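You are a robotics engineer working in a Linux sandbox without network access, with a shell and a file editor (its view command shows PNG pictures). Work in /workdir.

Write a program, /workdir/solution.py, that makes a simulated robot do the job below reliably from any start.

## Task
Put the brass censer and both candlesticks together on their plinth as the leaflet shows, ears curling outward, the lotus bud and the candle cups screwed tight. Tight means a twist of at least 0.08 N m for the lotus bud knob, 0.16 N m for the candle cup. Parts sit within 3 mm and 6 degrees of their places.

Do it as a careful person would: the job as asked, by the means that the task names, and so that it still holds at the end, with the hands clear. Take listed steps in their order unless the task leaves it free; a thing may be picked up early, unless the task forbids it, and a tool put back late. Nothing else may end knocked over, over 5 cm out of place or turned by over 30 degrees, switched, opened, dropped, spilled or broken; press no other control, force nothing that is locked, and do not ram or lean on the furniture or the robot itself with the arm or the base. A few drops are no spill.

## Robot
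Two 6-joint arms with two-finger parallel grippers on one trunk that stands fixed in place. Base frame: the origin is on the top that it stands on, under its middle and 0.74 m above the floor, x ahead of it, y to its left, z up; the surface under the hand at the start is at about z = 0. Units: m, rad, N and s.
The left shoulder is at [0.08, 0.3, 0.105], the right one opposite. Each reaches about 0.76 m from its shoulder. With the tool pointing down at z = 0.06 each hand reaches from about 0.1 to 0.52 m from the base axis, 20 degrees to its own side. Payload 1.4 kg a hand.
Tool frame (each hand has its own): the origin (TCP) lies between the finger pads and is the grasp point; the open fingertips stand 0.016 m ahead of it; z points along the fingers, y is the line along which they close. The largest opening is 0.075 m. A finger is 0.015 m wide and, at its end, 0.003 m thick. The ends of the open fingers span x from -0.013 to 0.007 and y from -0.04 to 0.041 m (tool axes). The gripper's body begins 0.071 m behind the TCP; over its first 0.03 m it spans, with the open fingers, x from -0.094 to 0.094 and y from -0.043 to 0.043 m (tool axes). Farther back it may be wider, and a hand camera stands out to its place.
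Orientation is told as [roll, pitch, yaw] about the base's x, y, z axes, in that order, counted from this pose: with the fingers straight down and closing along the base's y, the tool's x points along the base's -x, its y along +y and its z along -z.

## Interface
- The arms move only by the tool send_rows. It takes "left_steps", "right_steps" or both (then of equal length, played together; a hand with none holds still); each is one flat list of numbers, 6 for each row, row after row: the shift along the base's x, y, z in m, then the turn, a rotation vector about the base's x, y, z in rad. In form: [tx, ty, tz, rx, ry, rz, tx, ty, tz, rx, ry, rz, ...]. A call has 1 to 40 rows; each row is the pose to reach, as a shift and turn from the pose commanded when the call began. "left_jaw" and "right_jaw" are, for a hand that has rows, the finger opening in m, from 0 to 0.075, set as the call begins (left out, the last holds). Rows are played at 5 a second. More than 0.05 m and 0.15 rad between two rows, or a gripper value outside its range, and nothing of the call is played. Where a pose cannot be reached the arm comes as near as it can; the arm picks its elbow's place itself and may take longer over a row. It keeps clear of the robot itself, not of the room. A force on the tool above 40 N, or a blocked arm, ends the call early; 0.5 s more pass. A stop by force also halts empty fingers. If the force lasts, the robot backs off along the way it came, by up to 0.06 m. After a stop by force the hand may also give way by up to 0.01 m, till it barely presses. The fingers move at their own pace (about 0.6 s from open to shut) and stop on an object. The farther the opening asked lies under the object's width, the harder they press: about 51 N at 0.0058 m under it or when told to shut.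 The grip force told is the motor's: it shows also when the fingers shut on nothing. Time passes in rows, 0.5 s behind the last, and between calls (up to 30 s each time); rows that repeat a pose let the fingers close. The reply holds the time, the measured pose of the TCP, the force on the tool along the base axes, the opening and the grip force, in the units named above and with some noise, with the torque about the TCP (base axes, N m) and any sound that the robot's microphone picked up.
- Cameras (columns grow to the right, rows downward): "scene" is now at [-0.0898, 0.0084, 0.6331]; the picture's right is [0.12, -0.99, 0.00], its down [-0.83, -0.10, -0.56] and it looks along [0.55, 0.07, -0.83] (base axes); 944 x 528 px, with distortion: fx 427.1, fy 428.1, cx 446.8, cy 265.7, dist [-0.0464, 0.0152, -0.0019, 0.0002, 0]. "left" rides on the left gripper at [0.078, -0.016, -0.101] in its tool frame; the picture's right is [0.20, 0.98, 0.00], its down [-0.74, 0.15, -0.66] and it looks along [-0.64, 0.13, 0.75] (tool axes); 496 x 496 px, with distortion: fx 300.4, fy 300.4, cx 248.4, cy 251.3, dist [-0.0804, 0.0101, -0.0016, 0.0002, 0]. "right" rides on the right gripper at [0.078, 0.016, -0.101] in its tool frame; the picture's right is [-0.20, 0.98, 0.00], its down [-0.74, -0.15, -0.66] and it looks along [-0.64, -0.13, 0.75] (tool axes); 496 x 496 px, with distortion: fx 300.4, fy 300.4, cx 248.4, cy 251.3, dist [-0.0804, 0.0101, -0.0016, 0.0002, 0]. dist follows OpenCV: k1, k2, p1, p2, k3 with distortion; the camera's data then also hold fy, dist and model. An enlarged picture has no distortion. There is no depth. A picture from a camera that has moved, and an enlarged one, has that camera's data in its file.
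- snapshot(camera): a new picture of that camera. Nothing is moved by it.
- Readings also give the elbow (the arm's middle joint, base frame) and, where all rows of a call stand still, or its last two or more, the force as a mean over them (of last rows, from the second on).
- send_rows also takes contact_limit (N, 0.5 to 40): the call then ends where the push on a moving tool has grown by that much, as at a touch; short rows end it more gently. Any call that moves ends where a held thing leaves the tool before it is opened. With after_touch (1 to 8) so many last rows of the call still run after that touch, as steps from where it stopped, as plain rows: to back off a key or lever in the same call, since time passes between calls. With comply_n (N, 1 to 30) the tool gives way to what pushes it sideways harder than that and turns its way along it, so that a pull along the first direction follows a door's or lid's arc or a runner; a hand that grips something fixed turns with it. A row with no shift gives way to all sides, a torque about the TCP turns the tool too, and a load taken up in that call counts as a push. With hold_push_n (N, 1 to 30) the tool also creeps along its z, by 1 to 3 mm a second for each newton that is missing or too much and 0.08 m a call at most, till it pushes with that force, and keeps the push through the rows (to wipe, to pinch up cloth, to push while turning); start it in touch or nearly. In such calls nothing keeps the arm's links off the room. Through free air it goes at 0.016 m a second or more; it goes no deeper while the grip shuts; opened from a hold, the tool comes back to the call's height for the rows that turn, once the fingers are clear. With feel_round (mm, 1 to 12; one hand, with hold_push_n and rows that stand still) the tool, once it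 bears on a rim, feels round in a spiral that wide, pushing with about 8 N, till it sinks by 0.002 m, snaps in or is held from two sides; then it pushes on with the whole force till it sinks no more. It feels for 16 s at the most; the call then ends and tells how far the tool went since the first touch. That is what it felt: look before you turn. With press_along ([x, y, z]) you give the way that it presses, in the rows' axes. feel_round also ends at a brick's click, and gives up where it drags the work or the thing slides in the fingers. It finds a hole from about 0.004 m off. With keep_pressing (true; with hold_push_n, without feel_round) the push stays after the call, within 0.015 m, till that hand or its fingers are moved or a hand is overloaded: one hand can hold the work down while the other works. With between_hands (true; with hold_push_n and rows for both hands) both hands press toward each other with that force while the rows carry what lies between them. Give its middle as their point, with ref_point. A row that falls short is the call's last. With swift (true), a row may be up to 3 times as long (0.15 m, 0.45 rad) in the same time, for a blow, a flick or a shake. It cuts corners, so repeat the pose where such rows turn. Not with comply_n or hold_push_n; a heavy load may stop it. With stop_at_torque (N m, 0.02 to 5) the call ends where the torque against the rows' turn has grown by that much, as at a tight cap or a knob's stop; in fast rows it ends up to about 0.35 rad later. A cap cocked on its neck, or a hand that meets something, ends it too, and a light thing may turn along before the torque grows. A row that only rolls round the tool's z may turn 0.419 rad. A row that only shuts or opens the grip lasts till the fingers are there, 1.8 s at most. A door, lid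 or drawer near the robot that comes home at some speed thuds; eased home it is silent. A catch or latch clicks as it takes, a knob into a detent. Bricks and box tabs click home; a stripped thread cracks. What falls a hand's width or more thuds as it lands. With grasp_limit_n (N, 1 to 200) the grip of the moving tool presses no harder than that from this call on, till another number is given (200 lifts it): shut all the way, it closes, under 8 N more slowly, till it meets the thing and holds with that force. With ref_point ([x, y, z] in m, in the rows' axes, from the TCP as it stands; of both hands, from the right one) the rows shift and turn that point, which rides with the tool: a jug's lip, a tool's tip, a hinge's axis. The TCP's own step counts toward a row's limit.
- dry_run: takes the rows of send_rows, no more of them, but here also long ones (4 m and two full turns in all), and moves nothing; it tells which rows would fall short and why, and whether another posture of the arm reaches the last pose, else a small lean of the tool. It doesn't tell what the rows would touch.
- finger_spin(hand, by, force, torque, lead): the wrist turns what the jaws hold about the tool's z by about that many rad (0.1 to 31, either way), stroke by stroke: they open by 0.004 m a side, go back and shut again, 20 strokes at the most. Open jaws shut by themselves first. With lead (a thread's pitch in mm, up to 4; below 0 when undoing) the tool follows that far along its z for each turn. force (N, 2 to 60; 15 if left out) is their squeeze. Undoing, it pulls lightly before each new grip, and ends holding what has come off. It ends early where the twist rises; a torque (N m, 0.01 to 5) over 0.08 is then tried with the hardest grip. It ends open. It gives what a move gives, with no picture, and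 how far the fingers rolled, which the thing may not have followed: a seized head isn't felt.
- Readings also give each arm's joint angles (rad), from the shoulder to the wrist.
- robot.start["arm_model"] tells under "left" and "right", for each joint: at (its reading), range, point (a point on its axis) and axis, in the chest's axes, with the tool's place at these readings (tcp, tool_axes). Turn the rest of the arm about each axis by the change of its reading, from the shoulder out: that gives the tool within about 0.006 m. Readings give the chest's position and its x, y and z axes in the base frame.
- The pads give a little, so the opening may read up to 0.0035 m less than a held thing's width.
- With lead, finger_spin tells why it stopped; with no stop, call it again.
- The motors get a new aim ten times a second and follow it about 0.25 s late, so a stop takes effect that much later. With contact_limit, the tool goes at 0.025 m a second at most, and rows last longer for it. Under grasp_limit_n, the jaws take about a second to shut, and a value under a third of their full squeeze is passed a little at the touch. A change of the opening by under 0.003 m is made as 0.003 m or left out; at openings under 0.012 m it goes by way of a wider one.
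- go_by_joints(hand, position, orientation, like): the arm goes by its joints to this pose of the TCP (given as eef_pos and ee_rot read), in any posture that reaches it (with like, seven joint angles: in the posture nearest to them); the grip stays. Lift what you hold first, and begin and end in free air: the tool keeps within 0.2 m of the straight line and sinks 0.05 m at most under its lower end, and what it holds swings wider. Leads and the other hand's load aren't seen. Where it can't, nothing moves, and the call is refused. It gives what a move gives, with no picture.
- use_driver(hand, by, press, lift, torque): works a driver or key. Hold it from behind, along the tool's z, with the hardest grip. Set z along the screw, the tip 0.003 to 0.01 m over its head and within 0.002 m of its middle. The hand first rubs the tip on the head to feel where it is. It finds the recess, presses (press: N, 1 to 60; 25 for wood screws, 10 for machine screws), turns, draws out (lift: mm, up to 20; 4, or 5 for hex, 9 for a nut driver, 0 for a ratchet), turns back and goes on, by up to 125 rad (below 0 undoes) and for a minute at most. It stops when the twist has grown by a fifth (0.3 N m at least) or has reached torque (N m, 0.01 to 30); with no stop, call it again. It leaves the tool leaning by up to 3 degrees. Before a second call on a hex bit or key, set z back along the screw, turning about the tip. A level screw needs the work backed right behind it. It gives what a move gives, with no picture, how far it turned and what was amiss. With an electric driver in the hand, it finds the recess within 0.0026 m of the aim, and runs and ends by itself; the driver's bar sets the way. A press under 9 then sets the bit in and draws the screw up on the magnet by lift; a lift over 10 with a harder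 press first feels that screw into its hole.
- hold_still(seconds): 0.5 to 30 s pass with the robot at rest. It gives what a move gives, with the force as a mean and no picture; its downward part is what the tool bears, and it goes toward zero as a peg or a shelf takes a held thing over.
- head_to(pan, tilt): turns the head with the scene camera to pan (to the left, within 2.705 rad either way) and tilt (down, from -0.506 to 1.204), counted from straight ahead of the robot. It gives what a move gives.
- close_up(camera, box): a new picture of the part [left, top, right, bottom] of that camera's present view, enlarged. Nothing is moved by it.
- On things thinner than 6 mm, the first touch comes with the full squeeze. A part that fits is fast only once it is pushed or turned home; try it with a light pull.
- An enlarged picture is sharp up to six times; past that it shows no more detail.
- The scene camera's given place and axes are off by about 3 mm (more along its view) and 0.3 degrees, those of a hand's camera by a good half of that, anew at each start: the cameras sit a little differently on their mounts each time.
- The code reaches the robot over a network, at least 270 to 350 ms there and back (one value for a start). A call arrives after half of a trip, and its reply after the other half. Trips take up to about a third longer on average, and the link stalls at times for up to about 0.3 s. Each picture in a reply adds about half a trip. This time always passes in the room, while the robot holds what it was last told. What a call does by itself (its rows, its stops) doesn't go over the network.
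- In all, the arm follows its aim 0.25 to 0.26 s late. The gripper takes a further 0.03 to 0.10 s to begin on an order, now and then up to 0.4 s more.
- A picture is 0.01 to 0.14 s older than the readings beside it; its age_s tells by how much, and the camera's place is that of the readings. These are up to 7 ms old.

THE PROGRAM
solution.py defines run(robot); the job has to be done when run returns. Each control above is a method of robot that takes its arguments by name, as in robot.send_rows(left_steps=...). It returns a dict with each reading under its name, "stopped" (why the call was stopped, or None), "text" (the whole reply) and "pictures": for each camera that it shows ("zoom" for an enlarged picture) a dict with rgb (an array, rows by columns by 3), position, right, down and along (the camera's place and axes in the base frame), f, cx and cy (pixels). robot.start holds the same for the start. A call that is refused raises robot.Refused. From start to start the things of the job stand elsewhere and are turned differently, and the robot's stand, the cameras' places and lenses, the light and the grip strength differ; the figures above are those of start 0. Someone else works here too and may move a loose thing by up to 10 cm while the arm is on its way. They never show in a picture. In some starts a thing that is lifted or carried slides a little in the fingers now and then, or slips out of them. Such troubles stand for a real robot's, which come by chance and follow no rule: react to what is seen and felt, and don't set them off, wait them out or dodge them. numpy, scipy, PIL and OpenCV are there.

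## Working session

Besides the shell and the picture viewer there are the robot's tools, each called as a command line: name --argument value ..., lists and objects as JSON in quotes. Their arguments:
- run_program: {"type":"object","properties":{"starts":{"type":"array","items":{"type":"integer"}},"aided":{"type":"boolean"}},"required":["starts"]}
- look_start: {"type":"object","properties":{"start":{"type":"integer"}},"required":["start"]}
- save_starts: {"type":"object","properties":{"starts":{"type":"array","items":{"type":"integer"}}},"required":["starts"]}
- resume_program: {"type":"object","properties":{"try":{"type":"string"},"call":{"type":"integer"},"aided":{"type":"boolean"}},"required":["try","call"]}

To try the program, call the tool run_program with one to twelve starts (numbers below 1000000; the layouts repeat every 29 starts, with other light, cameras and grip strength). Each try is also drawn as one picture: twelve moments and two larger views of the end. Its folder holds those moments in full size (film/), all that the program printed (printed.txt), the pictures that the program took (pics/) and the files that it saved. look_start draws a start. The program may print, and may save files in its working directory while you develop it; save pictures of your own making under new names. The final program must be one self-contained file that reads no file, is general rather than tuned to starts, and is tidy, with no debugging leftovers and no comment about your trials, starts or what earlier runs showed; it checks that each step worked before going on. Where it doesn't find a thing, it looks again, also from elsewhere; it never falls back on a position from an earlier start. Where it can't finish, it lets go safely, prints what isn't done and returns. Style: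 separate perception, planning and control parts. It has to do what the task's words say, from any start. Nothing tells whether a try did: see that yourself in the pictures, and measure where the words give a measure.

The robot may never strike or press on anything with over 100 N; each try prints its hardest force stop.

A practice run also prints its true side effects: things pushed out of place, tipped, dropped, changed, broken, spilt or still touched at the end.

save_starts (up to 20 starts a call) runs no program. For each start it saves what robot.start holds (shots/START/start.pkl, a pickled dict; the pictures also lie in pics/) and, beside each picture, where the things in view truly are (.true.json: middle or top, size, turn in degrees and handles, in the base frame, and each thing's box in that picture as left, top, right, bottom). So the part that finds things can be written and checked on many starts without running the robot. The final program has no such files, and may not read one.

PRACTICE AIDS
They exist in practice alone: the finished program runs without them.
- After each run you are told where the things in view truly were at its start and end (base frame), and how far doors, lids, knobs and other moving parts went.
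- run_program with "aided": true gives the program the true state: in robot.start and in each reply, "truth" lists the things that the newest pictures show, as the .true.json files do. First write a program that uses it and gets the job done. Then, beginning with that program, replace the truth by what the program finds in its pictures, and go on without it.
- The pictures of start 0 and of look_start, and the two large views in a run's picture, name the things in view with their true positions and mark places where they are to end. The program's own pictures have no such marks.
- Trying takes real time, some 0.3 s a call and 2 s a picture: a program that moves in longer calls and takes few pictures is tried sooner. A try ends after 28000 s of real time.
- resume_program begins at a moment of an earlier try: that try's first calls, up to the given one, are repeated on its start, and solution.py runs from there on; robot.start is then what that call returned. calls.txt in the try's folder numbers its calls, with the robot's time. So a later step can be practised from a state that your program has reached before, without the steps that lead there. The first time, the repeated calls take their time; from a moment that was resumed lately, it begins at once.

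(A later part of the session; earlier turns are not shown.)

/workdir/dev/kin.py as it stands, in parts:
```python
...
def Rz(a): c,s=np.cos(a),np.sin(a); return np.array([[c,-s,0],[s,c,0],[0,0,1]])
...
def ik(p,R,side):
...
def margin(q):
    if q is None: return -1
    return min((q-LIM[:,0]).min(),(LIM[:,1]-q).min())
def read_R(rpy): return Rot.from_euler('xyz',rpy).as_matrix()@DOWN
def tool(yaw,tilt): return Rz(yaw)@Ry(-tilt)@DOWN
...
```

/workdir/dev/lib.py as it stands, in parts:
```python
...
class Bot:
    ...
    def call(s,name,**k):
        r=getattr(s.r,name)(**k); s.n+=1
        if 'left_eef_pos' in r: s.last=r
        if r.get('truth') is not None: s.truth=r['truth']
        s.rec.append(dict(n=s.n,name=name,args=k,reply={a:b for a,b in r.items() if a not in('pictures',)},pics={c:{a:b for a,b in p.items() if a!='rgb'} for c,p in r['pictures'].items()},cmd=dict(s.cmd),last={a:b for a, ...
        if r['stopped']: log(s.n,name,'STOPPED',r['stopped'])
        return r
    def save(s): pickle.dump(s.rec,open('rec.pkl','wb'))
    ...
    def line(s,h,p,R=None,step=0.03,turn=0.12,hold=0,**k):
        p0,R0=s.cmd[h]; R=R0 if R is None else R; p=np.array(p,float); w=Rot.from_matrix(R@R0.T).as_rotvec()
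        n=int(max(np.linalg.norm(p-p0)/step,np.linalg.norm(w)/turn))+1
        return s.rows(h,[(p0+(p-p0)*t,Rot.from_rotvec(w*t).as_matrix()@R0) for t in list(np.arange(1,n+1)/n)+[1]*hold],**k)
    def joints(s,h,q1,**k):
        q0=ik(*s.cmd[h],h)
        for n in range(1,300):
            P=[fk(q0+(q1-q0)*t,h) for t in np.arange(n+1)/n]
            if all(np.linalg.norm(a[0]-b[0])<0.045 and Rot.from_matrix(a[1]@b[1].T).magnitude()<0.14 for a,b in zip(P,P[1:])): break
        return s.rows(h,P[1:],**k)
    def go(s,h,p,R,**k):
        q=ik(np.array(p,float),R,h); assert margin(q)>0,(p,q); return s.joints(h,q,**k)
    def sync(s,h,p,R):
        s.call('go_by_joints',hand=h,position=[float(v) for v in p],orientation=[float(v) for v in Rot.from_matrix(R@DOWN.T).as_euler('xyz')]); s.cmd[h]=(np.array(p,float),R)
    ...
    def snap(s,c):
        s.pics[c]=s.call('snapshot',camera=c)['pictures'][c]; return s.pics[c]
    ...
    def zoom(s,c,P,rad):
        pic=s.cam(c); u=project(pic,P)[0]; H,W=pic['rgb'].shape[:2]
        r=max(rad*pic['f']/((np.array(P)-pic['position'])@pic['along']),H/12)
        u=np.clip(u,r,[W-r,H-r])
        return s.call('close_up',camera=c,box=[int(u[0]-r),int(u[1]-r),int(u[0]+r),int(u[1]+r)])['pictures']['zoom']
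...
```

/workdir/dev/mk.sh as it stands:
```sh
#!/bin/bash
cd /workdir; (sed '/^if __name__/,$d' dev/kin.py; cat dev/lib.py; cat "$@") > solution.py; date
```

run_program --starts '[0,6]' --aided true

```text
start 0: the program ran to its end; ended at 58 s after 55 calls; force stops 0; side effects: none; picture: runs/005_start0/film.png
truly, at the start (base frame, m): altar plinth middle [0.258, -0.02, 0.013], turned -12.0 degrees; censer stand middle [0.333, 0.228, 0.028], turned -26.0 degrees; censer bowl middle [0.136, 0.492, 0.038], turned 87.0 degrees; censer ear middle [0.241, -0.176, 0.048], turned -89.0 degrees; censer ear middle [0.286, -0.176, 0.048], turned -89.0 degrees; censer lid middle [0.286, -0.295, 0.022], turned 179.0 degrees; candlestick foot middle [0.364, 0.338, 0.074], turned -110.0 degrees; fluted stem middle [0.266, 0.534, 0.025], turned 1.0 degrees; drip pan middle [0.442, 0.466, 0.008], turned 101.0 degrees; candlestick foot middle [0.422, 0.123, 0.074], turned 23.0 degrees; drip pan middle [0.424, -0.419, 0.008], turned 66.0 degrees; plain neck middle [0.47, -0.305, 0.019], turned 178.0 degrees; lotus bud knob middle [0.526, -0.255, 0.013], turned 107.0 degrees; candle cup middle [0.182, 0.21, 0.017], turned 177.0 degrees; candle cup middle [0.419, -0.195, 0.017], turned -109.0 degrees; ear block middle [0.264, -0.166, 0.013], turned -89.0 degrees
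truly, at the end (base frame, m): altar plinth middle [0.258, -0.02, 0.013], turned -12.0 degrees; censer stand middle [0.333, 0.228, 0.028], turned -26.0 degrees; censer bowl middle [0.136, 0.492, 0.038], turned 87.0 degrees; censer ear middle [0.241, -0.176, 0.048], turned -89.0 degrees; censer ear middle [0.286, -0.176, 0.048], turned -89.0 degrees; censer lid middle [0.286, -0.295, 0.022], turned 179.0 degrees; candlestick foot middle [0.364, 0.338, 0.074], turned -110.0 degrees; fluted stem middle [0.266, 0.534, 0.025], turned 1.0 degrees; drip pan middle [0.442, 0.466, 0.008], turned 101.0 degrees; plain neck middle [0.219, 0.461, 0.019], turned -104.0 degrees; candlestick foot middle [0.422, 0.123, 0.074], turned 23.0 degrees; drip pan middle [0.424, -0.419, 0.008], turned 66.0 degrees; plain neck middle [0.47, -0.305, 0.019], turned 178.0 degrees; lotus bud knob middle [0.526, -0.255, 0.013], turned 107.0 degrees; candle cup middle [0.182, 0.21, 0.017], turned 177.0 degrees; candle cup middle [0.419, -0.195, 0.017], turned -109.0 degrees

start 6: the program ran to its end; ended at 59 s after 54 calls; force stops 0; side effects: none; picture: runs/005_start6/film.png
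truly, at the start (base frame, m): altar plinth middle [0.292, 0.078, 0.013], turned -89.0 degrees; censer stand middle [0.115, 0.017, 0.028], turned 80.0 degrees; censer bowl middle [0.322, 0.322, 0.038], turned -180.0 degrees; censer ear middle [0.142, -0.184, 0.048], turned -116.0 degrees; censer ear middle [0.183, -0.203, 0.048], turned -116.0 degrees; censer lid middle [0.279, -0.194, 0.022], turned -102.0 degrees; candlestick foot middle [0.408, 0.055, 0.074], turned 46.0 degrees; drip pan middle [0.519, 0.442, 0.008], turned -132.0 degrees; plain neck middle [0.429, 0.493, 0.019], turned -109.0 degrees; candlestick foot middle [0.449, -0.059, 0.074], turned -91.0 degrees; fluted stem middle [0.275, -0.398, 0.025], turned 102.0 degrees; drip pan middle [0.388, -0.24, 0.008], turned 120.0 degrees; plain neck middle [0.39, -0.152, 0.019], turned -29.0 degrees; lotus bud knob middle [0.54, -0.226, 0.013], turned -42.0 degrees; candle cup middle [0.321, 0.555, 0.017], turned -12.0 degrees; candle cup middle [0.339, -0.395, 0.017], turned -25.0 degrees
truly, at the end (base frame, m): altar plinth middle [0.292, 0.078, 0.013], turned -89.0 degrees; censer stand middle [0.115, 0.017, 0.028], turned 80.0 degrees; censer bowl middle [0.322, 0.322, 0.038], turned -180.0 degrees; censer ear middle [0.142, -0.184, 0.048], turned -116.0 degrees; censer ear middle [0.183, -0.203, 0.048], turned -116.0 degrees; censer lid middle [0.279, -0.194, 0.022], turned -102.0 degrees; candlestick foot middle [0.408, 0.055, 0.074], turned 46.0 degrees; fluted stem middle [0.275, 0.461, 0.025], turned -92.0 degrees; drip pan middle [0.519, 0.442, 0.008], turned -132.0 degrees; plain neck middle [0.429, 0.493, 0.019], turned -109.0 degrees; candlestick foot middle [0.449, -0.059, 0.074],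 turned -91.0 degrees; fluted stem middle [0.275, -0.398, 0.025], turned 102.0 degrees; drip pan middle [0.388, -0.24, 0.008], turned 120.0 degrees; plain neck middle [0.39, -0.152, 0.019], turned -29.0 degrees; lotus bud knob middle [0.54, -0.226, 0.013], turned -42.0 degrees; candle cup middle [0.321, 0.555, 0.017], turned -12.0 degrees
```

```bash
cd /workdir; ls runs; for d in $(ls -d runs/* | tail -2); do cat $d/log.txt; ls -l --time-style=full-iso $d | head -12; done
```

```text
003_start0
004_start0
005_start0
005_start6
5 altar plinth
6 censer stand
7 censer bowl
8 censer ear
9 censer lid
10 candlestick foot
11 fluted stem
12 drip pan
13 plain neck
14 lotus bud knob
15 candle cup
16 ear block
total 1700
-rw-r--r-- 1 agent agent    1053 1970-01-01 00:00:00.000000000 +0000 calls.txt
drwxr-xr-x 2 agent agent    4096 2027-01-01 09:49:40.647904047 +0000 film
-rw-r--r-- 1 agent agent 1500599 1970-01-01 00:00:00.000000000 +0000 film.png
-rw-r--r-- 1 agent agent     176 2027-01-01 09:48:45.707901729 +0000 log.txt
drwxr-xr-x 2 agent agent    4096 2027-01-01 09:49:34.627305218 +0000 pics
-rw-r--r-- 1 agent agent       0 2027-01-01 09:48:28.679901011 +0000 printed.txt
-rw-r--r-- 1 agent agent  212756 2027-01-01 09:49:34.644512100 +0000 rec.pkl
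-rw-r--r-- 1 agent agent    6160 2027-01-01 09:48:28.421520764 +0000 solution.py
5 altar plinth
6 censer stand
7 censer bowl
8 censer ear
9 censer lid
10 candlestick foot
11 drip pan
12 plain neck
13 fluted stem
14 lotus bud knob
15 candle cup
total 1736
-rw-r--r-- 1 agent agent    1035 1970-01-01 00:00:00.000000000 +0000 calls.txt
drwxr-xr-x 2 agent agent    4096 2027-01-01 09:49:39.895904015 +0000 film
-rw-r--r-- 1 agent agent 1538778 1970-01-01 00:00:00.000000000 +0000 film.png
-rw-r--r-- 1 agent agent     163 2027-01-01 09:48:44.343901672 +0000 log.txt
drwxr-xr-x 2 agent agent    4096 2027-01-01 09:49:33.667070471 +0000 pics
-rw-r--r-- 1 agent agent       0 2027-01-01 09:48:28.661625135 +0000 printed.txt
-rw-r--r-- 1 agent agent  210074 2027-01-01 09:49:33.687993616 +0000 rec.pkl
-rw-r--r-- 1 agent agent    6160 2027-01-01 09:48:28.410632896 +0000 solution.py
```

```bash
cd /workdir; ls runs/005_start0/pics | grep png | tr '\n' ' '; python3 -c "
import cv2,glob,numpy as np
fs=sorted(glob.glob('runs/005_start0/pics/*zoom.png'))
ims=[cv2.imread(f) for f in fs]; print([i.shape for i in ims])
ims=[i[:,(i.shape[1]-i.shape[0])//2:][:,:i.shape[0]] for i in ims]
ims=[cv2.resize(i,(480,480)) for i in ims]
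cv2.imwrite('/tmp/a.png',np.vstack([np.hstack(ims[i:i+4]) for i in (0,4,8)]))
"
```

```text
000_left.png 000_right.png 000_scene.png 006_zoom.png 007_zoom.png 008_zoom.png 009_zoom.png 010_zoom.png 011_zoom.png 012_zoom.png 013_zoom.png 014_zoom.png 015_zoom.png 016_zoom.png 017_zoom.png 020_left.png 022_left.png 025_left.png 027_left.png 029_left.png 032_left.png 034_left.png 036_left.png 039_left.png 042_right.png 045_right.png 047_right.png 050_right.png 052_right.png 054_right.png 057_right.png 059_right.png 061_right.png 064_scene.png [(523, 944, 3), (523, 944, 3), (523, 944, 3), (523, 944, 3), (523, 944, 3), (523, 944, 3), (523, 944, 3), (523, 944, 3), (523, 944, 3), (523, 944, 3), (523, 944, 3), (523, 944, 3)]
```

View /tmp/a.png

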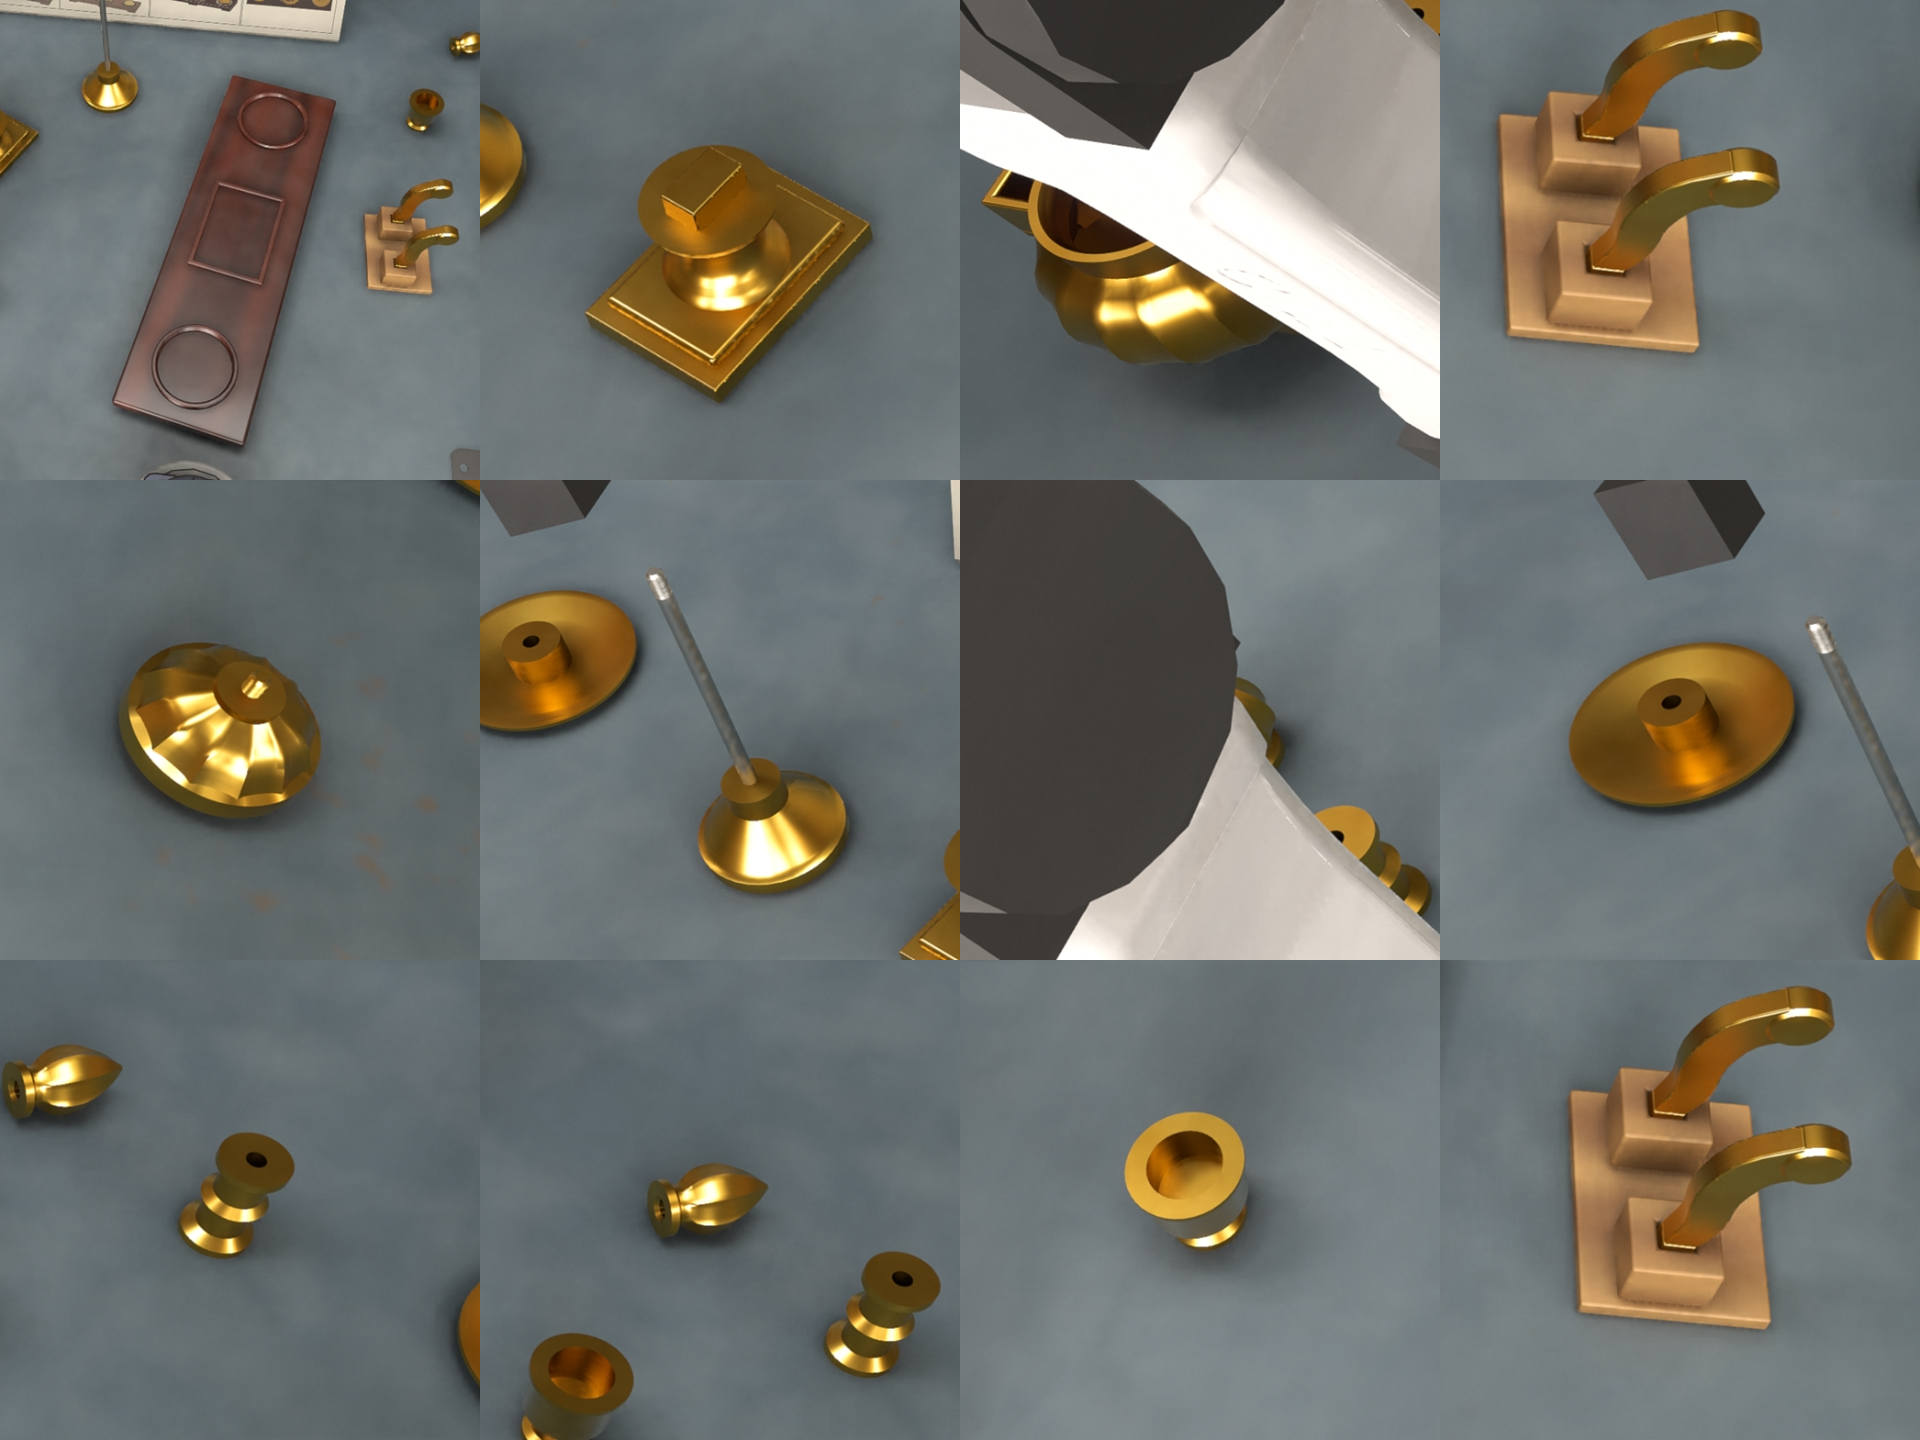

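```bash
cd /workdir; cat > dev/off.py <<'EOF'
import json,glob,pickle,cv2,numpy as np,os,sys
sys.path.insert(0,'/workdir/dev')
from kin import *
np.set_printoptions(precision=4,suppress=True,linewidth=200)
def load(f):
    p=json.load(open(f[:-4]+'.json'))
    for k in('position','right','down','along'): p[k]=np.array(p[k])
    p['rgb']=cv2.imread(f)[...,::-1].copy(); return p
def project(pic,P):
    P=np.atleast_2d(P)-pic['position']; z=P@pic['along']; x=P@pic['right']/z; y=P@pic['down']/z
    if 'dist' in pic:
        k1,k2,p1,p2,k3=pic['dist']; r=x*x+y*y; f=1+k1*r+k2*r*r
        x,y=x*f+2*p1*x*y+p2*(r+2*x*x),y*f+p1*(r+2*y*y)+2*p2*x*y
    return np.c_[pic['cx']+pic['f']*x,pic['cy']+pic.get('fy',pic['f'])*y]
def montage(ims,cols,out,size=None):
    if size: ims=[cv2.resize(i,size,interpolation=cv2.INTER_AREA) for i in ims]
    H=max(i.shape[0] for i in ims); W=max(i.shape[1] for i in ims)
    ims=[np.pad(i,((0,H-i.shape[0]),(0,W-i.shape[1]),(0,0))) for i in ims]
    while len(ims)%cols: ims.append(ims[0]*0)
    cv2.imwrite(out,np.vstack([np.hstack(ims[i:i+cols]) for i in range(0,len(ims),cols)])[...,::-1])
def things(i):
    T={}
    for c in ['scene','left','right']:
        for t in json.load(open(f'/workdir/shots/{i}/pics/000_{c}.true.json'))['things']: T[(t['name'],tuple(t['centre']))]=t
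    return list(T.values())
EOF
cat > /tmp/a.py <<'EOF'
import sys; sys.path.insert(0,'/workdir/dev')
from off import *
T=things(0); ims=[]
for f in sorted(glob.glob('runs/005_start0/pics/*left.png'))[1:7]+sorted(glob.glob('runs/005_start0/pics/*right.png'))[4:10]:
    p=load(f); im=p['rgb'].copy()
    for t in T:
        if (np.array(t['centre'])-p['position'])@p['along']>0.05:
            u=project(p,t['centre'])[0]
            if abs(u).max()<1000: cv2.drawMarker(im,tuple(int(v) for v in u),(255,0,255),cv2.MARKER_CROSS,14,2)
    ims.append(im)
montage(ims,4,'/tmp/a.png',(400,400))
EOF
python3 /tmp/a.py; cat shots/0/pics/000_left.true.json | head -c 1200
```

```text
{"time_s": 0.0, "things": [{"name": "altar plinth", "centre": [0.258, -0.02, 0.013], "size": [0.36, 0.11, 0.025], "yaw": -12.0, "tilt": 0, "foot_top_z": [0.0, 0.025]}, {"name": "censer stand", "centre": [0.333, 0.228, 0.028], "size": [0.08, 0.056, 0.055], "yaw": -26.0, "tilt": 0, "foot_top_z": [0.0, 0.055], "box": [69, -14, 210, 106]}, {"name": "censer bowl", "centre": [0.136, 0.492, 0.038], "size": [0.123, 0.088, 0.075], "yaw": 87.0, "tilt": 0, "foot_top_z": [0.0, 0.075]}, {"name": "censer ear", "centre": [0.241, -0.176, 0.048], "size": [0.035, 0.01, 0.084], "yaw": -89.0, "tilt": 3, "foot_top_z": [0.005, 0.09]}, {"name": "censer ear", "centre": [0.286, -0.176, 0.048], "size": [0.035, 0.01, 0.084], "yaw": -89.0, "tilt": 3, "foot_top_z": [0.005, 0.09]}, {"name": "censer lid", "centre": [0.286, -0.295, 0.022], "size": [0.057, 0.057, 0.043], "yaw": 179.0, "tilt": 0, "foot_top_z": [0.0, 0.043]}, {"name": "candlestick foot", "centre": [0.364, 0.338, 0.074], "size": [0.058, 0.058, 0.148], "yaw": -110.0, "tilt": 0, "foot_top_z": [0.0, 0.148], "box": [263, 43, 399, 209]}, {"name": "fluted stem", "centre": [0.266,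 0.534, 0.025], "size": [0.037, 0.037, 0.05], "yaw": 1.0, "tilt": 0, "foot_top
```

View /tmp/a.png

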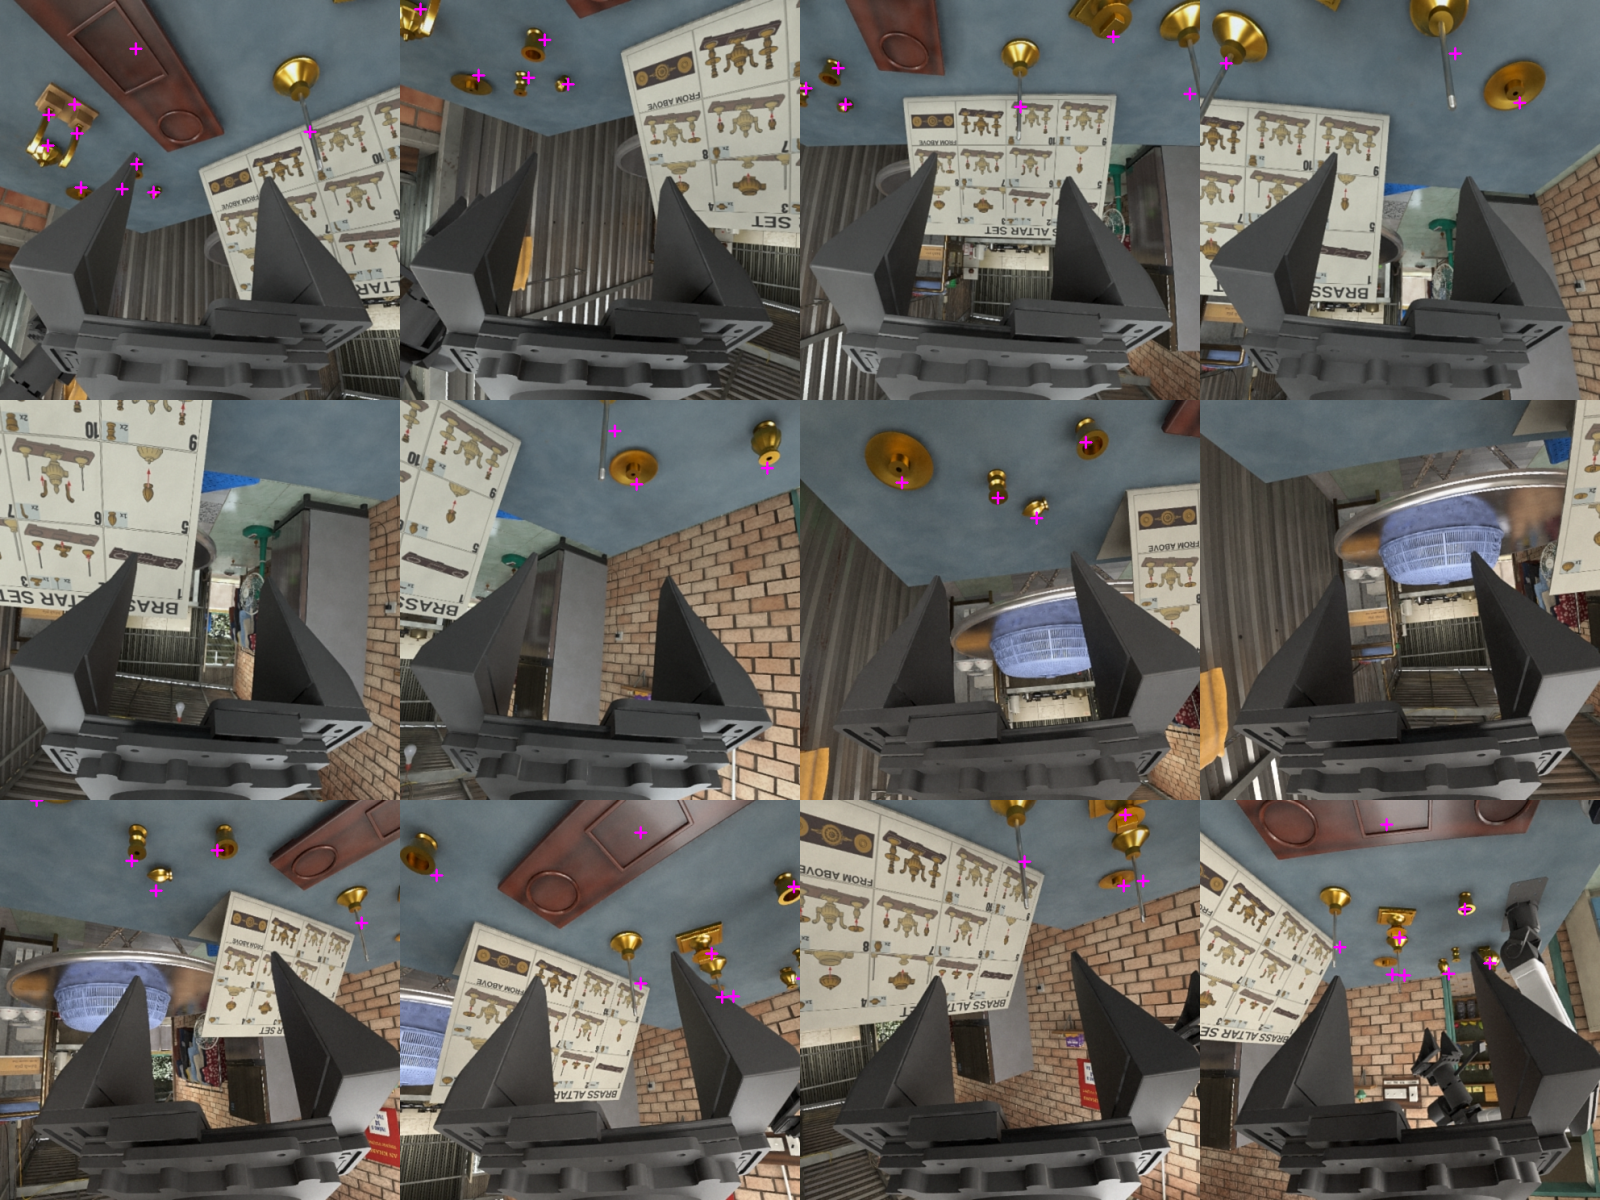

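```bash
cd /workdir; cat > dev/t3.py <<'EOF'
def run(robot):
    b=Bot(robot); rng=np.random.default_rng(1)
    for h in('left','right'):
        p,R=b.cmd[h]; sg=1 if h=='left' else -1
        b.line(h,p+[0,0,0.1],tool(0,0.5)); b.sync(h,p+[0,0,0.12],tool(0,0.6)); b.go(h,[0.15,sg*0.6,0.27],tool(sg*1.3,0.7))
    for pan,tilt in[(0,0.6),(0.4,0.8),(-0.4,0.8),(0,1.0)]:
        b.call('head_to',pan=pan,tilt=tilt); b.snap('scene')
    for P in[(0.55,0.1,0.1),(0.55,-0.1,0.1),(0.3,0,0)]: b.zoom('scene',P,0.2)
    for h in('left','right'):
        sg=1 if h=='left' else -1; n=0
        while n<36:
            p=np.array([rng.uniform(0.15,0.42),sg*rng.uniform(-0.05,0.5),rng.uniform(0.2,0.3)])
            R=tool(np.arctan2(-p[1],0.6-p[0])+rng.normal()*0.45,rng.uniform(0.15,0.8))@Rz(rng.normal()*0.3)
            q=ik(p,R,h)
            if margin(q)<0.1 or np.hypot(p[0]-0.06,p[1]-sg*0.3)<0.2: continue
            b.joints(h,q); b.snap(h); n+=1
        q0=ik(np.array([0.33,sg*0.2,0.22]),tool(-sg*0.4,0.5),h)
        for j in range(6):
            for d in(-1,1):
                q=q0.copy(); q[j]+=d*0.08; b.joints(h,q); b.joints(h,q0); b.snap(h)
        b.go(h,[0.15,sg*0.6,0.27],tool(sg*1.3,0.7))
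    b.save()
EOF
dev/mk.sh dev/t3.py
```

```text
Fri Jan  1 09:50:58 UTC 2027
```

run_program --starts '[3,9,23]'

```text
start 3: the program ran to its end; ended at 268 s after 235 calls; force stops 0; side effects: none; picture: runs/006_start3/film.png
truly, at the start (base frame, m): altar plinth middle [0.307, -0.052, 0.013], turned -89.0 degrees; censer stand middle [0.421, 0.016, 0.028], turned 98.0 degrees; censer bowl middle [0.39, 0.205, 0.038], turned 179.0 degrees; censer ear middle [0.266, -0.326, 0.048], turned -64.0 degrees; censer ear middle [0.306, -0.306, 0.048], turned -64.0 degrees; candlestick foot middle [0.149, 0.037, 0.074], turned 52.0 degrees; drip pan middle [0.332, 0.342, 0.008], turned -180.0 degrees; plain neck middle [0.22, 0.193, 0.019], turned 117.0 degrees; candlestick foot middle [0.434, -0.144, 0.074], turned -107.0 degrees; fluted stem middle [0.147, -0.132, 0.025], turned -84.0 degrees; drip pan middle [0.39, -0.327, 0.008], turned -92.0 degrees; plain neck middle [0.471, -0.48, 0.019], turned -150.0 degrees; lotus bud knob middle [0.158, -0.313, 0.013], turned -56.0 degrees; candle cup middle [0.333, 0.426, 0.017], turned 115.0 degrees; candle cup middle [0.54, -0.27, 0.017], turned -4.0 degrees; ear block middle [0.281, -0.307, 0.013], turned -64.0 degrees
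truly, at the end (base frame, m): altar plinth middle [0.307, -0.052, 0.013], turned -89.0 degrees; censer stand middle [0.421, 0.016, 0.028], turned 98.0 degrees; censer bowl middle [0.39, 0.205, 0.038], turned 179.0 degrees; censer ear middle [0.266, -0.326, 0.048], turned -64.0 degrees; censer ear middle [0.306, -0.306, 0.048], turned -64.0 degrees; censer lid middle [0.246, -0.449, 0.022], turned 117.0 degrees; candlestick foot middle [0.149, 0.037, 0.074], turned 52.0 degrees; fluted stem middle [0.211, 0.431, 0.025], turned -165.0 degrees; drip pan middle [0.332, 0.342, 0.008], turned -180.0 degrees; plain neck middle [0.22, 0.193, 0.019], turned 117.0 degrees; candlestick foot middle [0.434, -0.144, 0.074], turned -107.0 degrees; fluted stem middle [0.147, -0.132, 0.025], turned -84.0 degrees; drip pan middle [0.39, -0.327, 0.008], turned -92.0 degrees; plain neck middle [0.471, -0.48, 0.019], turned -150.0 degrees; lotus bud knob middle [0.158, -0.313, 0.013], turned -56.0 degrees; candle cup middle [0.333, 0.426, 0.017], turned 115.0 degrees

start 9: the program ran to its end; ended at 292 s after 235 calls; force stops 0; side effects: none; picture: runs/006_start9/film.png
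truly, at the start (base frame, m): altar plinth middle [0.272, 0.0, 0.013], turned -90.0 degrees; censer stand middle [0.453, 0.013, 0.028], turned -133.0 degrees; censer bowl middle [0.225, 0.308, 0.038], turned -78.0 degrees; censer ear middle [0.295, -0.25, 0.048], turned -79.0 degrees; censer ear middle [0.339, -0.242, 0.048], turned -79.0 degrees; censer lid middle [0.172, -0.434, 0.022], turned -85.0 degrees; candlestick foot middle [0.147, 0.038, 0.074], turned -80.0 degrees; drip pan middle [0.543, 0.396, 0.008], turned -103.0 degrees; plain neck middle [0.358, 0.313, 0.019], turned 87.0 degrees; candlestick foot middle [0.401, -0.336, 0.074], turned -142.0 degrees; fluted stem middle [0.113, -0.16, 0.025], turned -70.0 degrees; drip pan middle [0.557, -0.367, 0.008], turned 107.0 degrees; plain neck middle [0.381, -0.157, 0.019], turned -63.0 degrees; candle cup middle [0.426, 0.423, 0.017], turned 80.0 degrees; candle cup middle [0.479, -0.235, 0.017], turned -40.0 degrees; ear block middle [0.315, -0.236, 0.013], turned -79.0 degrees
truly, at the end (base frame, m): altar plinth middle [0.272, 0.0, 0.013], turned -90.0 degrees; censer stand middle [0.453, 0.013, 0.028], turned -133.0 degrees; censer bowl middle [0.225, 0.308, 0.038], turned -78.0 degrees; censer ear middle [0.295, -0.25, 0.048], turned -79.0 degrees; censer ear middle [0.339, -0.242, 0.048], turned -79.0 degrees; censer lid middle [0.172, -0.434, 0.022], turned -85.0 degrees; candlestick foot middle [0.147, 0.038, 0.074], turned -80.0 degrees; fluted stem middle [0.216, 0.46, 0.025], turned -129.0 degrees; drip pan middle [0.543, 0.396, 0.008], turned -103.0 degrees; plain neck middle [0.358, 0.313, 0.019], turned 87.0 degrees; candlestick foot middle [0.401, -0.336, 0.074], turned -142.0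 degrees; fluted stem middle [0.113, -0.16, 0.025], turned -70.0 degrees; drip pan middle [0.557, -0.367, 0.008], turned 107.0 degrees; plain neck middle [0.381, -0.157, 0.019], turned -63.0 degrees; lotus bud knob middle [0.383, -0.555, 0.013], turned -67.0 degrees; candle cup middle [0.426, 0.423, 0.017], turned 80.0 degrees

start 23: the program ran to its end; ended at 291 s after 235 calls; force stops 0; side effects: none; picture: runs/006_start23/film.png
truly, at the start (base frame, m): altar plinth middle [0.29, -0.018, 0.013], turned -87.0 degrees; censer stand middle [0.43, -0.019, 0.028], turned -96.0 degrees; censer bowl middle [0.287, 0.244, 0.038], turned 15.0 degrees; censer ear middle [0.109, -0.158, 0.048], turned -115.0 degrees; censer ear middle [0.149, -0.177, 0.048], turned -115.0 degrees; censer lid middle [0.282, -0.529, 0.022], turned 5.0 degrees; candlestick foot middle [0.457, 0.153, 0.074], turned -157.0 degrees; fluted stem middle [0.367, 0.392, 0.025], turned -80.0 degrees; drip pan middle [0.526, 0.279, 0.008], turned -2.0 degrees; plain neck middle [0.445, 0.46, 0.019], turned 64.0 degrees; candlestick foot middle [0.155, -0.001, 0.074], turned -85.0 degrees; fluted stem middle [0.322, -0.431, 0.025], turned -151.0 degrees; drip pan middle [0.306, -0.285, 0.008], turned 86.0 degrees; lotus bud knob middle [0.408, -0.198, 0.013], turned 82.0 degrees; candle cup middle [0.499, 0.413, 0.017], turned -71.0 degrees; candle cup middle [0.191, -0.31, 0.017], turned -140.0 degrees
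truly, at the end (base frame, m): altar plinth middle [0.29, -0.018, 0.013], turned -87.0 degrees; censer stand middle [0.43, -0.019, 0.028], turned -96.0 degrees; censer bowl middle [0.287, 0.244, 0.038], turned 15.0 degrees; censer ear middle [0.109, -0.158, 0.048], turned -115.0 degrees; censer ear middle [0.149, -0.177, 0.048], turned -115.0 degrees; censer lid middle [0.282, -0.529, 0.022], turned 5.0 degrees; candlestick foot middle [0.457, 0.153, 0.074], turned -157.0 degrees; fluted stem middle [0.367, 0.392, 0.025], turned -80.0 degrees; drip pan middle [0.526, 0.279, 0.008], turned -2.0 degrees; plain neck middle [0.445, 0.46, 0.019], turned 64.0 degrees; candlestick foot middle [0.155, -0.001, 0.074], turned -85.0 degrees; fluted stem middle [0.322, -0.431, 0.025], turned -151.0 degrees; drip pan middle [0.306, -0.285, 0.008], turned 86.0 degrees; plain neck middle [0.55, -0.441, 0.019], turned -114.0 degrees; lotus bud knob middle [0.408, -0.198, 0.013], turned 82.0 degrees; candle cup middle [0.499, 0.413, 0.017], turned -71.0 degrees
```

```bash
cd /workdir; for d in $(ls -d runs/* | tail -3); do echo $d; cat $d/log.txt; done
```

```text
runs/006_start23
runs/006_start3
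runs/006_start9
```

```bash
cd /workdir; cat > dev/ba.py <<'EOF'
from off import *
import scipy.sparse as sp, scipy.sparse.linalg as sl
run=sys.argv[1]
rec=[r for r in pickle.load(open(run+'/rec.pkl','rb')) if r['pics']]
fs=sorted(glob.glob(run+'/pics/*.png'))[3:]
assert len(fs)==len(rec)
pics=[load(f) for f in fs]; kind=[f.split('_')[-1][:-4] for f in fs]
masks={}
for h in('left','right'):
    S=np.array([p['rgb'].astype(np.float32).mean(2) for p,k in zip(pics,kind) if k==h][:36]).std(0)
    masks[h]=cv2.erode((cv2.morphologyEx((S>22).astype(np.uint8),cv2.MORPH_OPEN,np.ones((9,9)))),np.ones((9,9))); masks[h][380:]=0
sift=cv2.SIFT_create(1500,contrastThreshold=0.02,enable_precise_upscale=True); F=[]
for p,k in zip(pics,kind):
    kp,de=sift.detectAndCompute(cv2.cvtColor(p['rgb'],cv2.COLOR_RGB2GRAY),masks.get(k))
    K=np.array([[p['f'],0,p['cx']],[0,p.get('fy',p['f']),p['cy']],[0,0,1]])
    u=np.array([a.pt for a in kp])
    x=cv2.undistortPointsIter(u[:,None],K,np.array(p.get('dist',[0.]*5),float),None,None,(3,30,1e-9))[:,0]
    F.append((x,np.sqrt(de/de.sum(1,keepdims=True))))
R0=np.array([Rot.from_matrix(np.c_[p['right'],p['down'],p['along']]).as_matrix() for p in pics]); C0=np.array([p['position'] for p in pics]); fl=np.array([p['f'] for p in pics])
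par={}
def find(a):
    while par.setdefault(a,a)!=a: par[a]=par[par[a]]; a=par[a]
    return a
n=len(pics); rng=np.random.default_rng(0)
for i in range(n):
    for j in range(i):
        if j>=7 and rng.random()>0.3: continue
        if i<7: continue
        S=F[i][1]@F[j][1].T; a=S.argmax(1); s1=S.max(1); mu=S.argmax(0)[a]==np.arange(len(a)); S[np.arange(len(a)),a]=0
        ok=np.where(mu&((1-s1)<0.55*(1-S.max(1))))[0]
        if len(ok)<12: continue
        xi,xj=F[i][0][ok],F[j][0][a[ok]]
        E,m=cv2.findEssentialMat(xi,xj,np.eye(3),cv2.RANSAC,0.999,0.8/300)
        if m is None or m.sum()<12: continue
        for k in ok[m[:,0]>0]: par[find((i,k))]=find((j,a[k]))
tr={}
for a in list(par): tr.setdefault(find(a),[]).append(a)
X=[];O=[]
for t in tr.values():
    if len(t)<4 or len({a for a,_ in t})<len(t): continue
    A=np.zeros((3,3));B=np.zeros(3)
    for i,k in t:
        d=R0[i]@np.r_[F[i][0][k],1]; d/=np.linalg.norm(d); M=np.eye(3)-np.outer(d,d); A+=M;B+=M@C0[i]
    i,k=t[0]; d=R0[i]@np.r_[F[i][0][k],1]; x=np.linalg.solve(A+1e-3*np.eye(3),B+1e-3*(C0[i]+d))
    if min((x-C0[i])@R0[i][:,2] for i,_ in t)<0.1: x=C0[i]+3*d
    if min((x-C0[i])@R0[i][:,2] for i,_ in t)<0.1: continue
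    for i,k in t: O.append((i,len(X),*F[i][0][k]))
    X.append(x)
O=np.array(O);X=np.array(X);ci=O[:,0].astype(int);pi=O[:,1].astype(int);R=R0.copy();C=C0.copy()
print(len(X),len(O))
wp=np.array([[1/0.0002]*3+[1/0.0002]*3 if k in('scene','zoom') else [1/0.1]*3+[1/0.05]*3 for k in kind])
for it in range(40):
    D=X[pi]-C[ci]; Y=np.einsum('nij,ni->nj',R[ci],D); z=np.maximum(Y[:,2],0.03); x=Y[:,:2]/z[:,None]; r=(x-O[:,2:])*fl[ci,None]
    e=np.linalg.norm(r,axis=1); c=max(0.5,30*0.7**it); w=1/np.sqrt(1+(e/c)**2)/max(0.5,c/3)*(Y[:,2]>0.03)
    Jy=np.zeros((len(O),2,3)); Jy[:,0,0]=Jy[:,1,1]=1/z; Jy[:,:,2]=-x/z[:,None]; Jy*=(fl[ci]*w)[:,None,None]
    JX=np.einsum('nak,njk->naj',Jy,R[ci]); Jw=np.cross(JX,D[:,None,:])
    V=np.concatenate([Jw,-JX,JX],2); cols=np.concatenate([ci[:,None]*6+np.arange(6),n*6+pi[:,None]*3+np.arange(3)],1)
    J=sp.csr_matrix((V.ravel(),(np.repeat(np.arange(2*len(O)),9),np.repeat(cols,2,0).ravel())),shape=(2*len(O),n*6+X.size))
    dev=np.c_[Rot.from_matrix(R@R0.transpose(0,2,1)).as_rotvec(),C-C0]
    dist=np.linalg.norm(X-[0.3,0,0.2],axis=1)
    H=(J.T@J+sp.diags(np.r_[wp.ravel()**2,np.repeat(30/np.maximum(dist,0.4)**2,3)])).tocsc(); g=J.T@(r*w[:,None]).ravel(); g[:n*6]+=(wp**2*dev).ravel()
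    A=H[:n*6,:n*6].toarray();B=H[:n*6,n*6:];Dm=H[n*6:,n*6:].tobsr((3,3)); Di=sp.bsr_matrix((np.linalg.inv(Dm.data),Dm.indices,Dm.indptr),shape=Dm.shape).tocsr()
    Sc=A-(B@Di@B.T).toarray(); dc=-np.linalg.solve(Sc,g[:n*6]-B@(Di@g[n*6:])); dx=-Di@(g[n*6:]+B.T@dc)
    dc=dc.reshape(-1,6); R=Rot.from_rotvec(dc[:,:3]).as_matrix()@R; C+=dc[:,3:]; X+=dx.reshape(-1,3)
    if it%13==0: print(it,np.median(e),(e<1).mean())
sd=np.sqrt(np.diag(np.linalg.inv(Sc))).reshape(-1,6)
print('obs per cam',np.bincount(ci[e<1],minlength=n)[:10],np.median(sd[7:],0))
pickle.dump(dict(R=R,C=C,R0=R0,C0=C0,kind=kind,rec=rec,sd=sd,X=X,cnt=np.bincount(pi[e<1],minlength=len(X))),open(run+'/ba.pkl','wb'))
EOF
cd dev; time (for s in 3 9; do python3 ba.py ../runs/006_start$s & done; wait; python3 ba.py ../runs/006_start23)
```

```text
1799 25554
0 2.9794941735292495 0.1484307740471159
13 0.2523909380089041 0.9054551146591532
26 0.2452753087447275 0.9055333802927135
39 0.24468814836258332 0.9054942474759333
obs per cam [144 133 166 167 152 150  31 203 236 199] [0.0006 0.0007 0.0005 0.0007 0.0005 0.0008]
1874 24134
0 5.0677123501388905 0.10267672163752382
13 0.24376899145633546 0.8993536090163256
26 0.23388916614630054 0.9002237507251181
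39 0.23166322438477038 0.9008867158365791
obs per cam [162 154 177 150 200 216  30 237 219 179] [0.0006 0.0007 0.0006 0.0007 0.0005 0.0008]
1926 24814
0 5.978469121004648 0.1195292979769485
13 0.2423458423451076 0.9098895784637705
26 0.23585960738249664 0.9097686789715483
39 0.2350121416750054 0.9100507777867333
obs per cam [193 182 183 201 210 203  41 192 190 186] [0.0006 0.0006 0.0005 0.0006 0.0005 0.0008]
real	1m27.538s
user	2m36.397s
sys	0m2.590s
```

```bash
cd /workdir/dev; cat > an.py <<'EOF'
from off import *
np.set_printoptions(precision=2,suppress=True,linewidth=200)
for s in(3,9):
  B=pickle.load(open(f'../runs/006_start{s}/ba.pkl','rb'))
  for h in('left','right'):
    I=[i for i,k in enumerate(B['kind']) if k==h]; E=[];Q=[];T=[]
    for i in I:
        L=B['rec'][i]['last']; p=np.array(L[h+'_eef_pos']); R=read_R(L[h+'_ee_rot'])
        D=B['R'][i]@B['R0'][i].T; pt=B['C'][i]+D@(p-B['C0'][i]); Rt=D@R
        q=ik(p,R,h); E.append(np.degrees(ik(pt,Rt,h)-q)); Q.append(q); T.append(np.r_[(pt-p)*1000,np.degrees(Rot.from_matrix(D).as_rotvec()),R.T@(pt-p)*1000,R.T@np.degrees(Rot.from_matrix(D).as_rotvec())])
    E=np.array(E);T=np.array(T)
    print(s,h,'joint err mean',E[:36].mean(0),'sd',E[:36].std(0)); print('   tcp err mean',T[:36].mean(0),'\n   sd',T[:36].std(0))
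    if s==3 and h=='left': print(np.c_[np.array(Q),E,T[:,:6]][:14])
    print('   backlash',np.array([(E[36+2*j+1]-E[36+2*j]) for j in range(6)]).diagonal())
EOF
python3 an.py
```

```text
3 left joint err mean [ 3.82  1.15 -2.93  4.36  2.92 -0.92] sd [1.09 1.42 1.14 0.99 0.83 1.03]
   tcp err mean [-11.96  -5.94   3.87   3.98   0.33  -3.05   3.99  -9.95  -7.03  -1.01   2.04   4.44] 
   sd [3.53 5.44 1.97 1.14 0.92 0.37 5.06 6.24 3.19 1.17 0.72 0.88]
[[  0.37  -0.08   1.46   1.13   1.48  -0.29   3.88   0.48  -2.4    4.18   3.14  -0.89 -14.02  -7.77   3.84   3.69   0.84  -2.79]
 [  0.3   -0.49   1.98   0.97   1.42   0.01   5.55   0.69  -2.51   3.8    4.21   0.1  -11.84  -8.51   4.03   3.72   0.76  -2.87]
 [ -0.12  -0.69   2.09   1.03   1.3    0.13   7.26  -0.06  -2.34   3.46   5.09   1.62 -10.83 -12.58   4.67   2.8    1.56  -2.77]
 [  1.16  -0.25   1.76   1.24   2.09   0.63   2.58   2.93  -3.86   4.91   2.33  -1.63  -4.79   1.04   6.31   5.47  -0.65  -3.08]
 [  1.06  -0.29   1.67   1.3    1.85   0.35   3.5    2.94  -3.79   4.5    2.63  -1.16  -6.61  -0.93   4.77   4.86  -0.71  -3.44]
 [  0.35   0.11   1.05   1.4    1.41  -0.17   4.03   0.89  -3.02   4.25   3.08  -0.79 -15.23  -9.36   2.77   3.55   0.74  -3.04]
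 [  0.95  -0.42   1.55   1.41   2.11   0.59   5.01   3.46  -3.95   5.54   3.79   0.56  -7.44  -3.28   3.89   5.61   0.06  -2.62]
 [  0.1   -0.04   1.24   1.4    1.64   0.     4.42   0.22  -2.25   4.53   2.79  -0.32 -15.27 -12.55   4.33   2.9    2.16  -3.29]
 [ -0.19  -0.22   1.73   1.4    1.04  -0.78   4.72  -1.72  -0.89   2.36   1.68   1.2  -12.96 -16.24   7.71   1.32   0.55  -3.32]
 [  0.85  -0.37   1.79   1.11   1.5    0.08   3.75   1.8   -2.62   3.41   3.33  -1.41  -7.31  -0.71   1.24   4.22  -1.13  -3.06]
 [  0.47   0.11   1.36   1.3    1.54   0.22   3.48   0.83  -2.99   4.65   2.31  -1.12 -15.35  -5.75   6.18   3.44   0.94  -3.73]
 [ -0.23  -0.43   1.85   1.17   1.02  -0.61   5.39  -1.42  -1.24   2.49   3.19   1.31 -11.84 -15.97   5.38   2.     0.87  -2.75]
 [ -0.39  -0.03   1.57   1.31   0.94  -1.28   3.45  -2.82   0.62   2.47   1.25  -0.07 -13.67 -20.91   6.93   1.05   0.64  -3.14]
 [  0.65   0.15   1.29   1.28   1.31  -0.2    3.16   1.06  -2.96   4.04   2.68  -1.18 -12.92  -3.31   3.53   3.44  -0.38  -3.16]]
   backlash [ 0.33  0.09 -0.05 -0.04  0.15  0.07]
3 right joint err mean [ 2.77 -0.26 -2.32  3.7   3.37  2.76] sd [1.03 1.24 1.14 0.86 0.67 0.96]
   tcp err mean [-12.26   2.4    8.15  -1.8    0.23  -1.19   1.11   7.11 -11.47   1.73   1.01   0.24] 
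   sd [3.29 4.62 1.23 0.59 0.74 0.24 4.98 6.48 2.44 0.91 0.7  0.53]
   backlash [ 0.37 -0.03  0.04 -0.01  0.03  0.09]
9 left joint err mean [ 0.79 -2.31  1.3   0.17 -1.37  1.84] sd [1.48 0.71 1.2  1.02 0.93 1.32]
   tcp err mean [-12.67  -3.23   5.15  -2.29   0.08  -0.     4.79  -8.36  -9.53   1.63  -0.89  -1.12] 
   sd [1.74 1.31 1.8  0.21 0.8  0.34 3.48 2.33 2.09 0.59 0.96 0.31]
   backlash [ 0.3  -0.04  0.04 -0.03  0.11  0.08]
9 right joint err mean [ 1.63 -0.91  0.17  0.1   1.71  2.73] sd [0.59 0.63 0.54 0.49 0.53 0.47]
   tcp err mean [-5.82  4.18  3.63  0.26 -0.6  -1.48 -0.53  5.88 -4.5   0.86 -0.58  1.23] 
   sd [0.87 1.   1.03 0.21 0.27 0.15 2.48 1.73 1.77 0.2  0.35 0.1 ]
   backlash [0.3  0.05 0.06 0.04 0.07 0.06]
```

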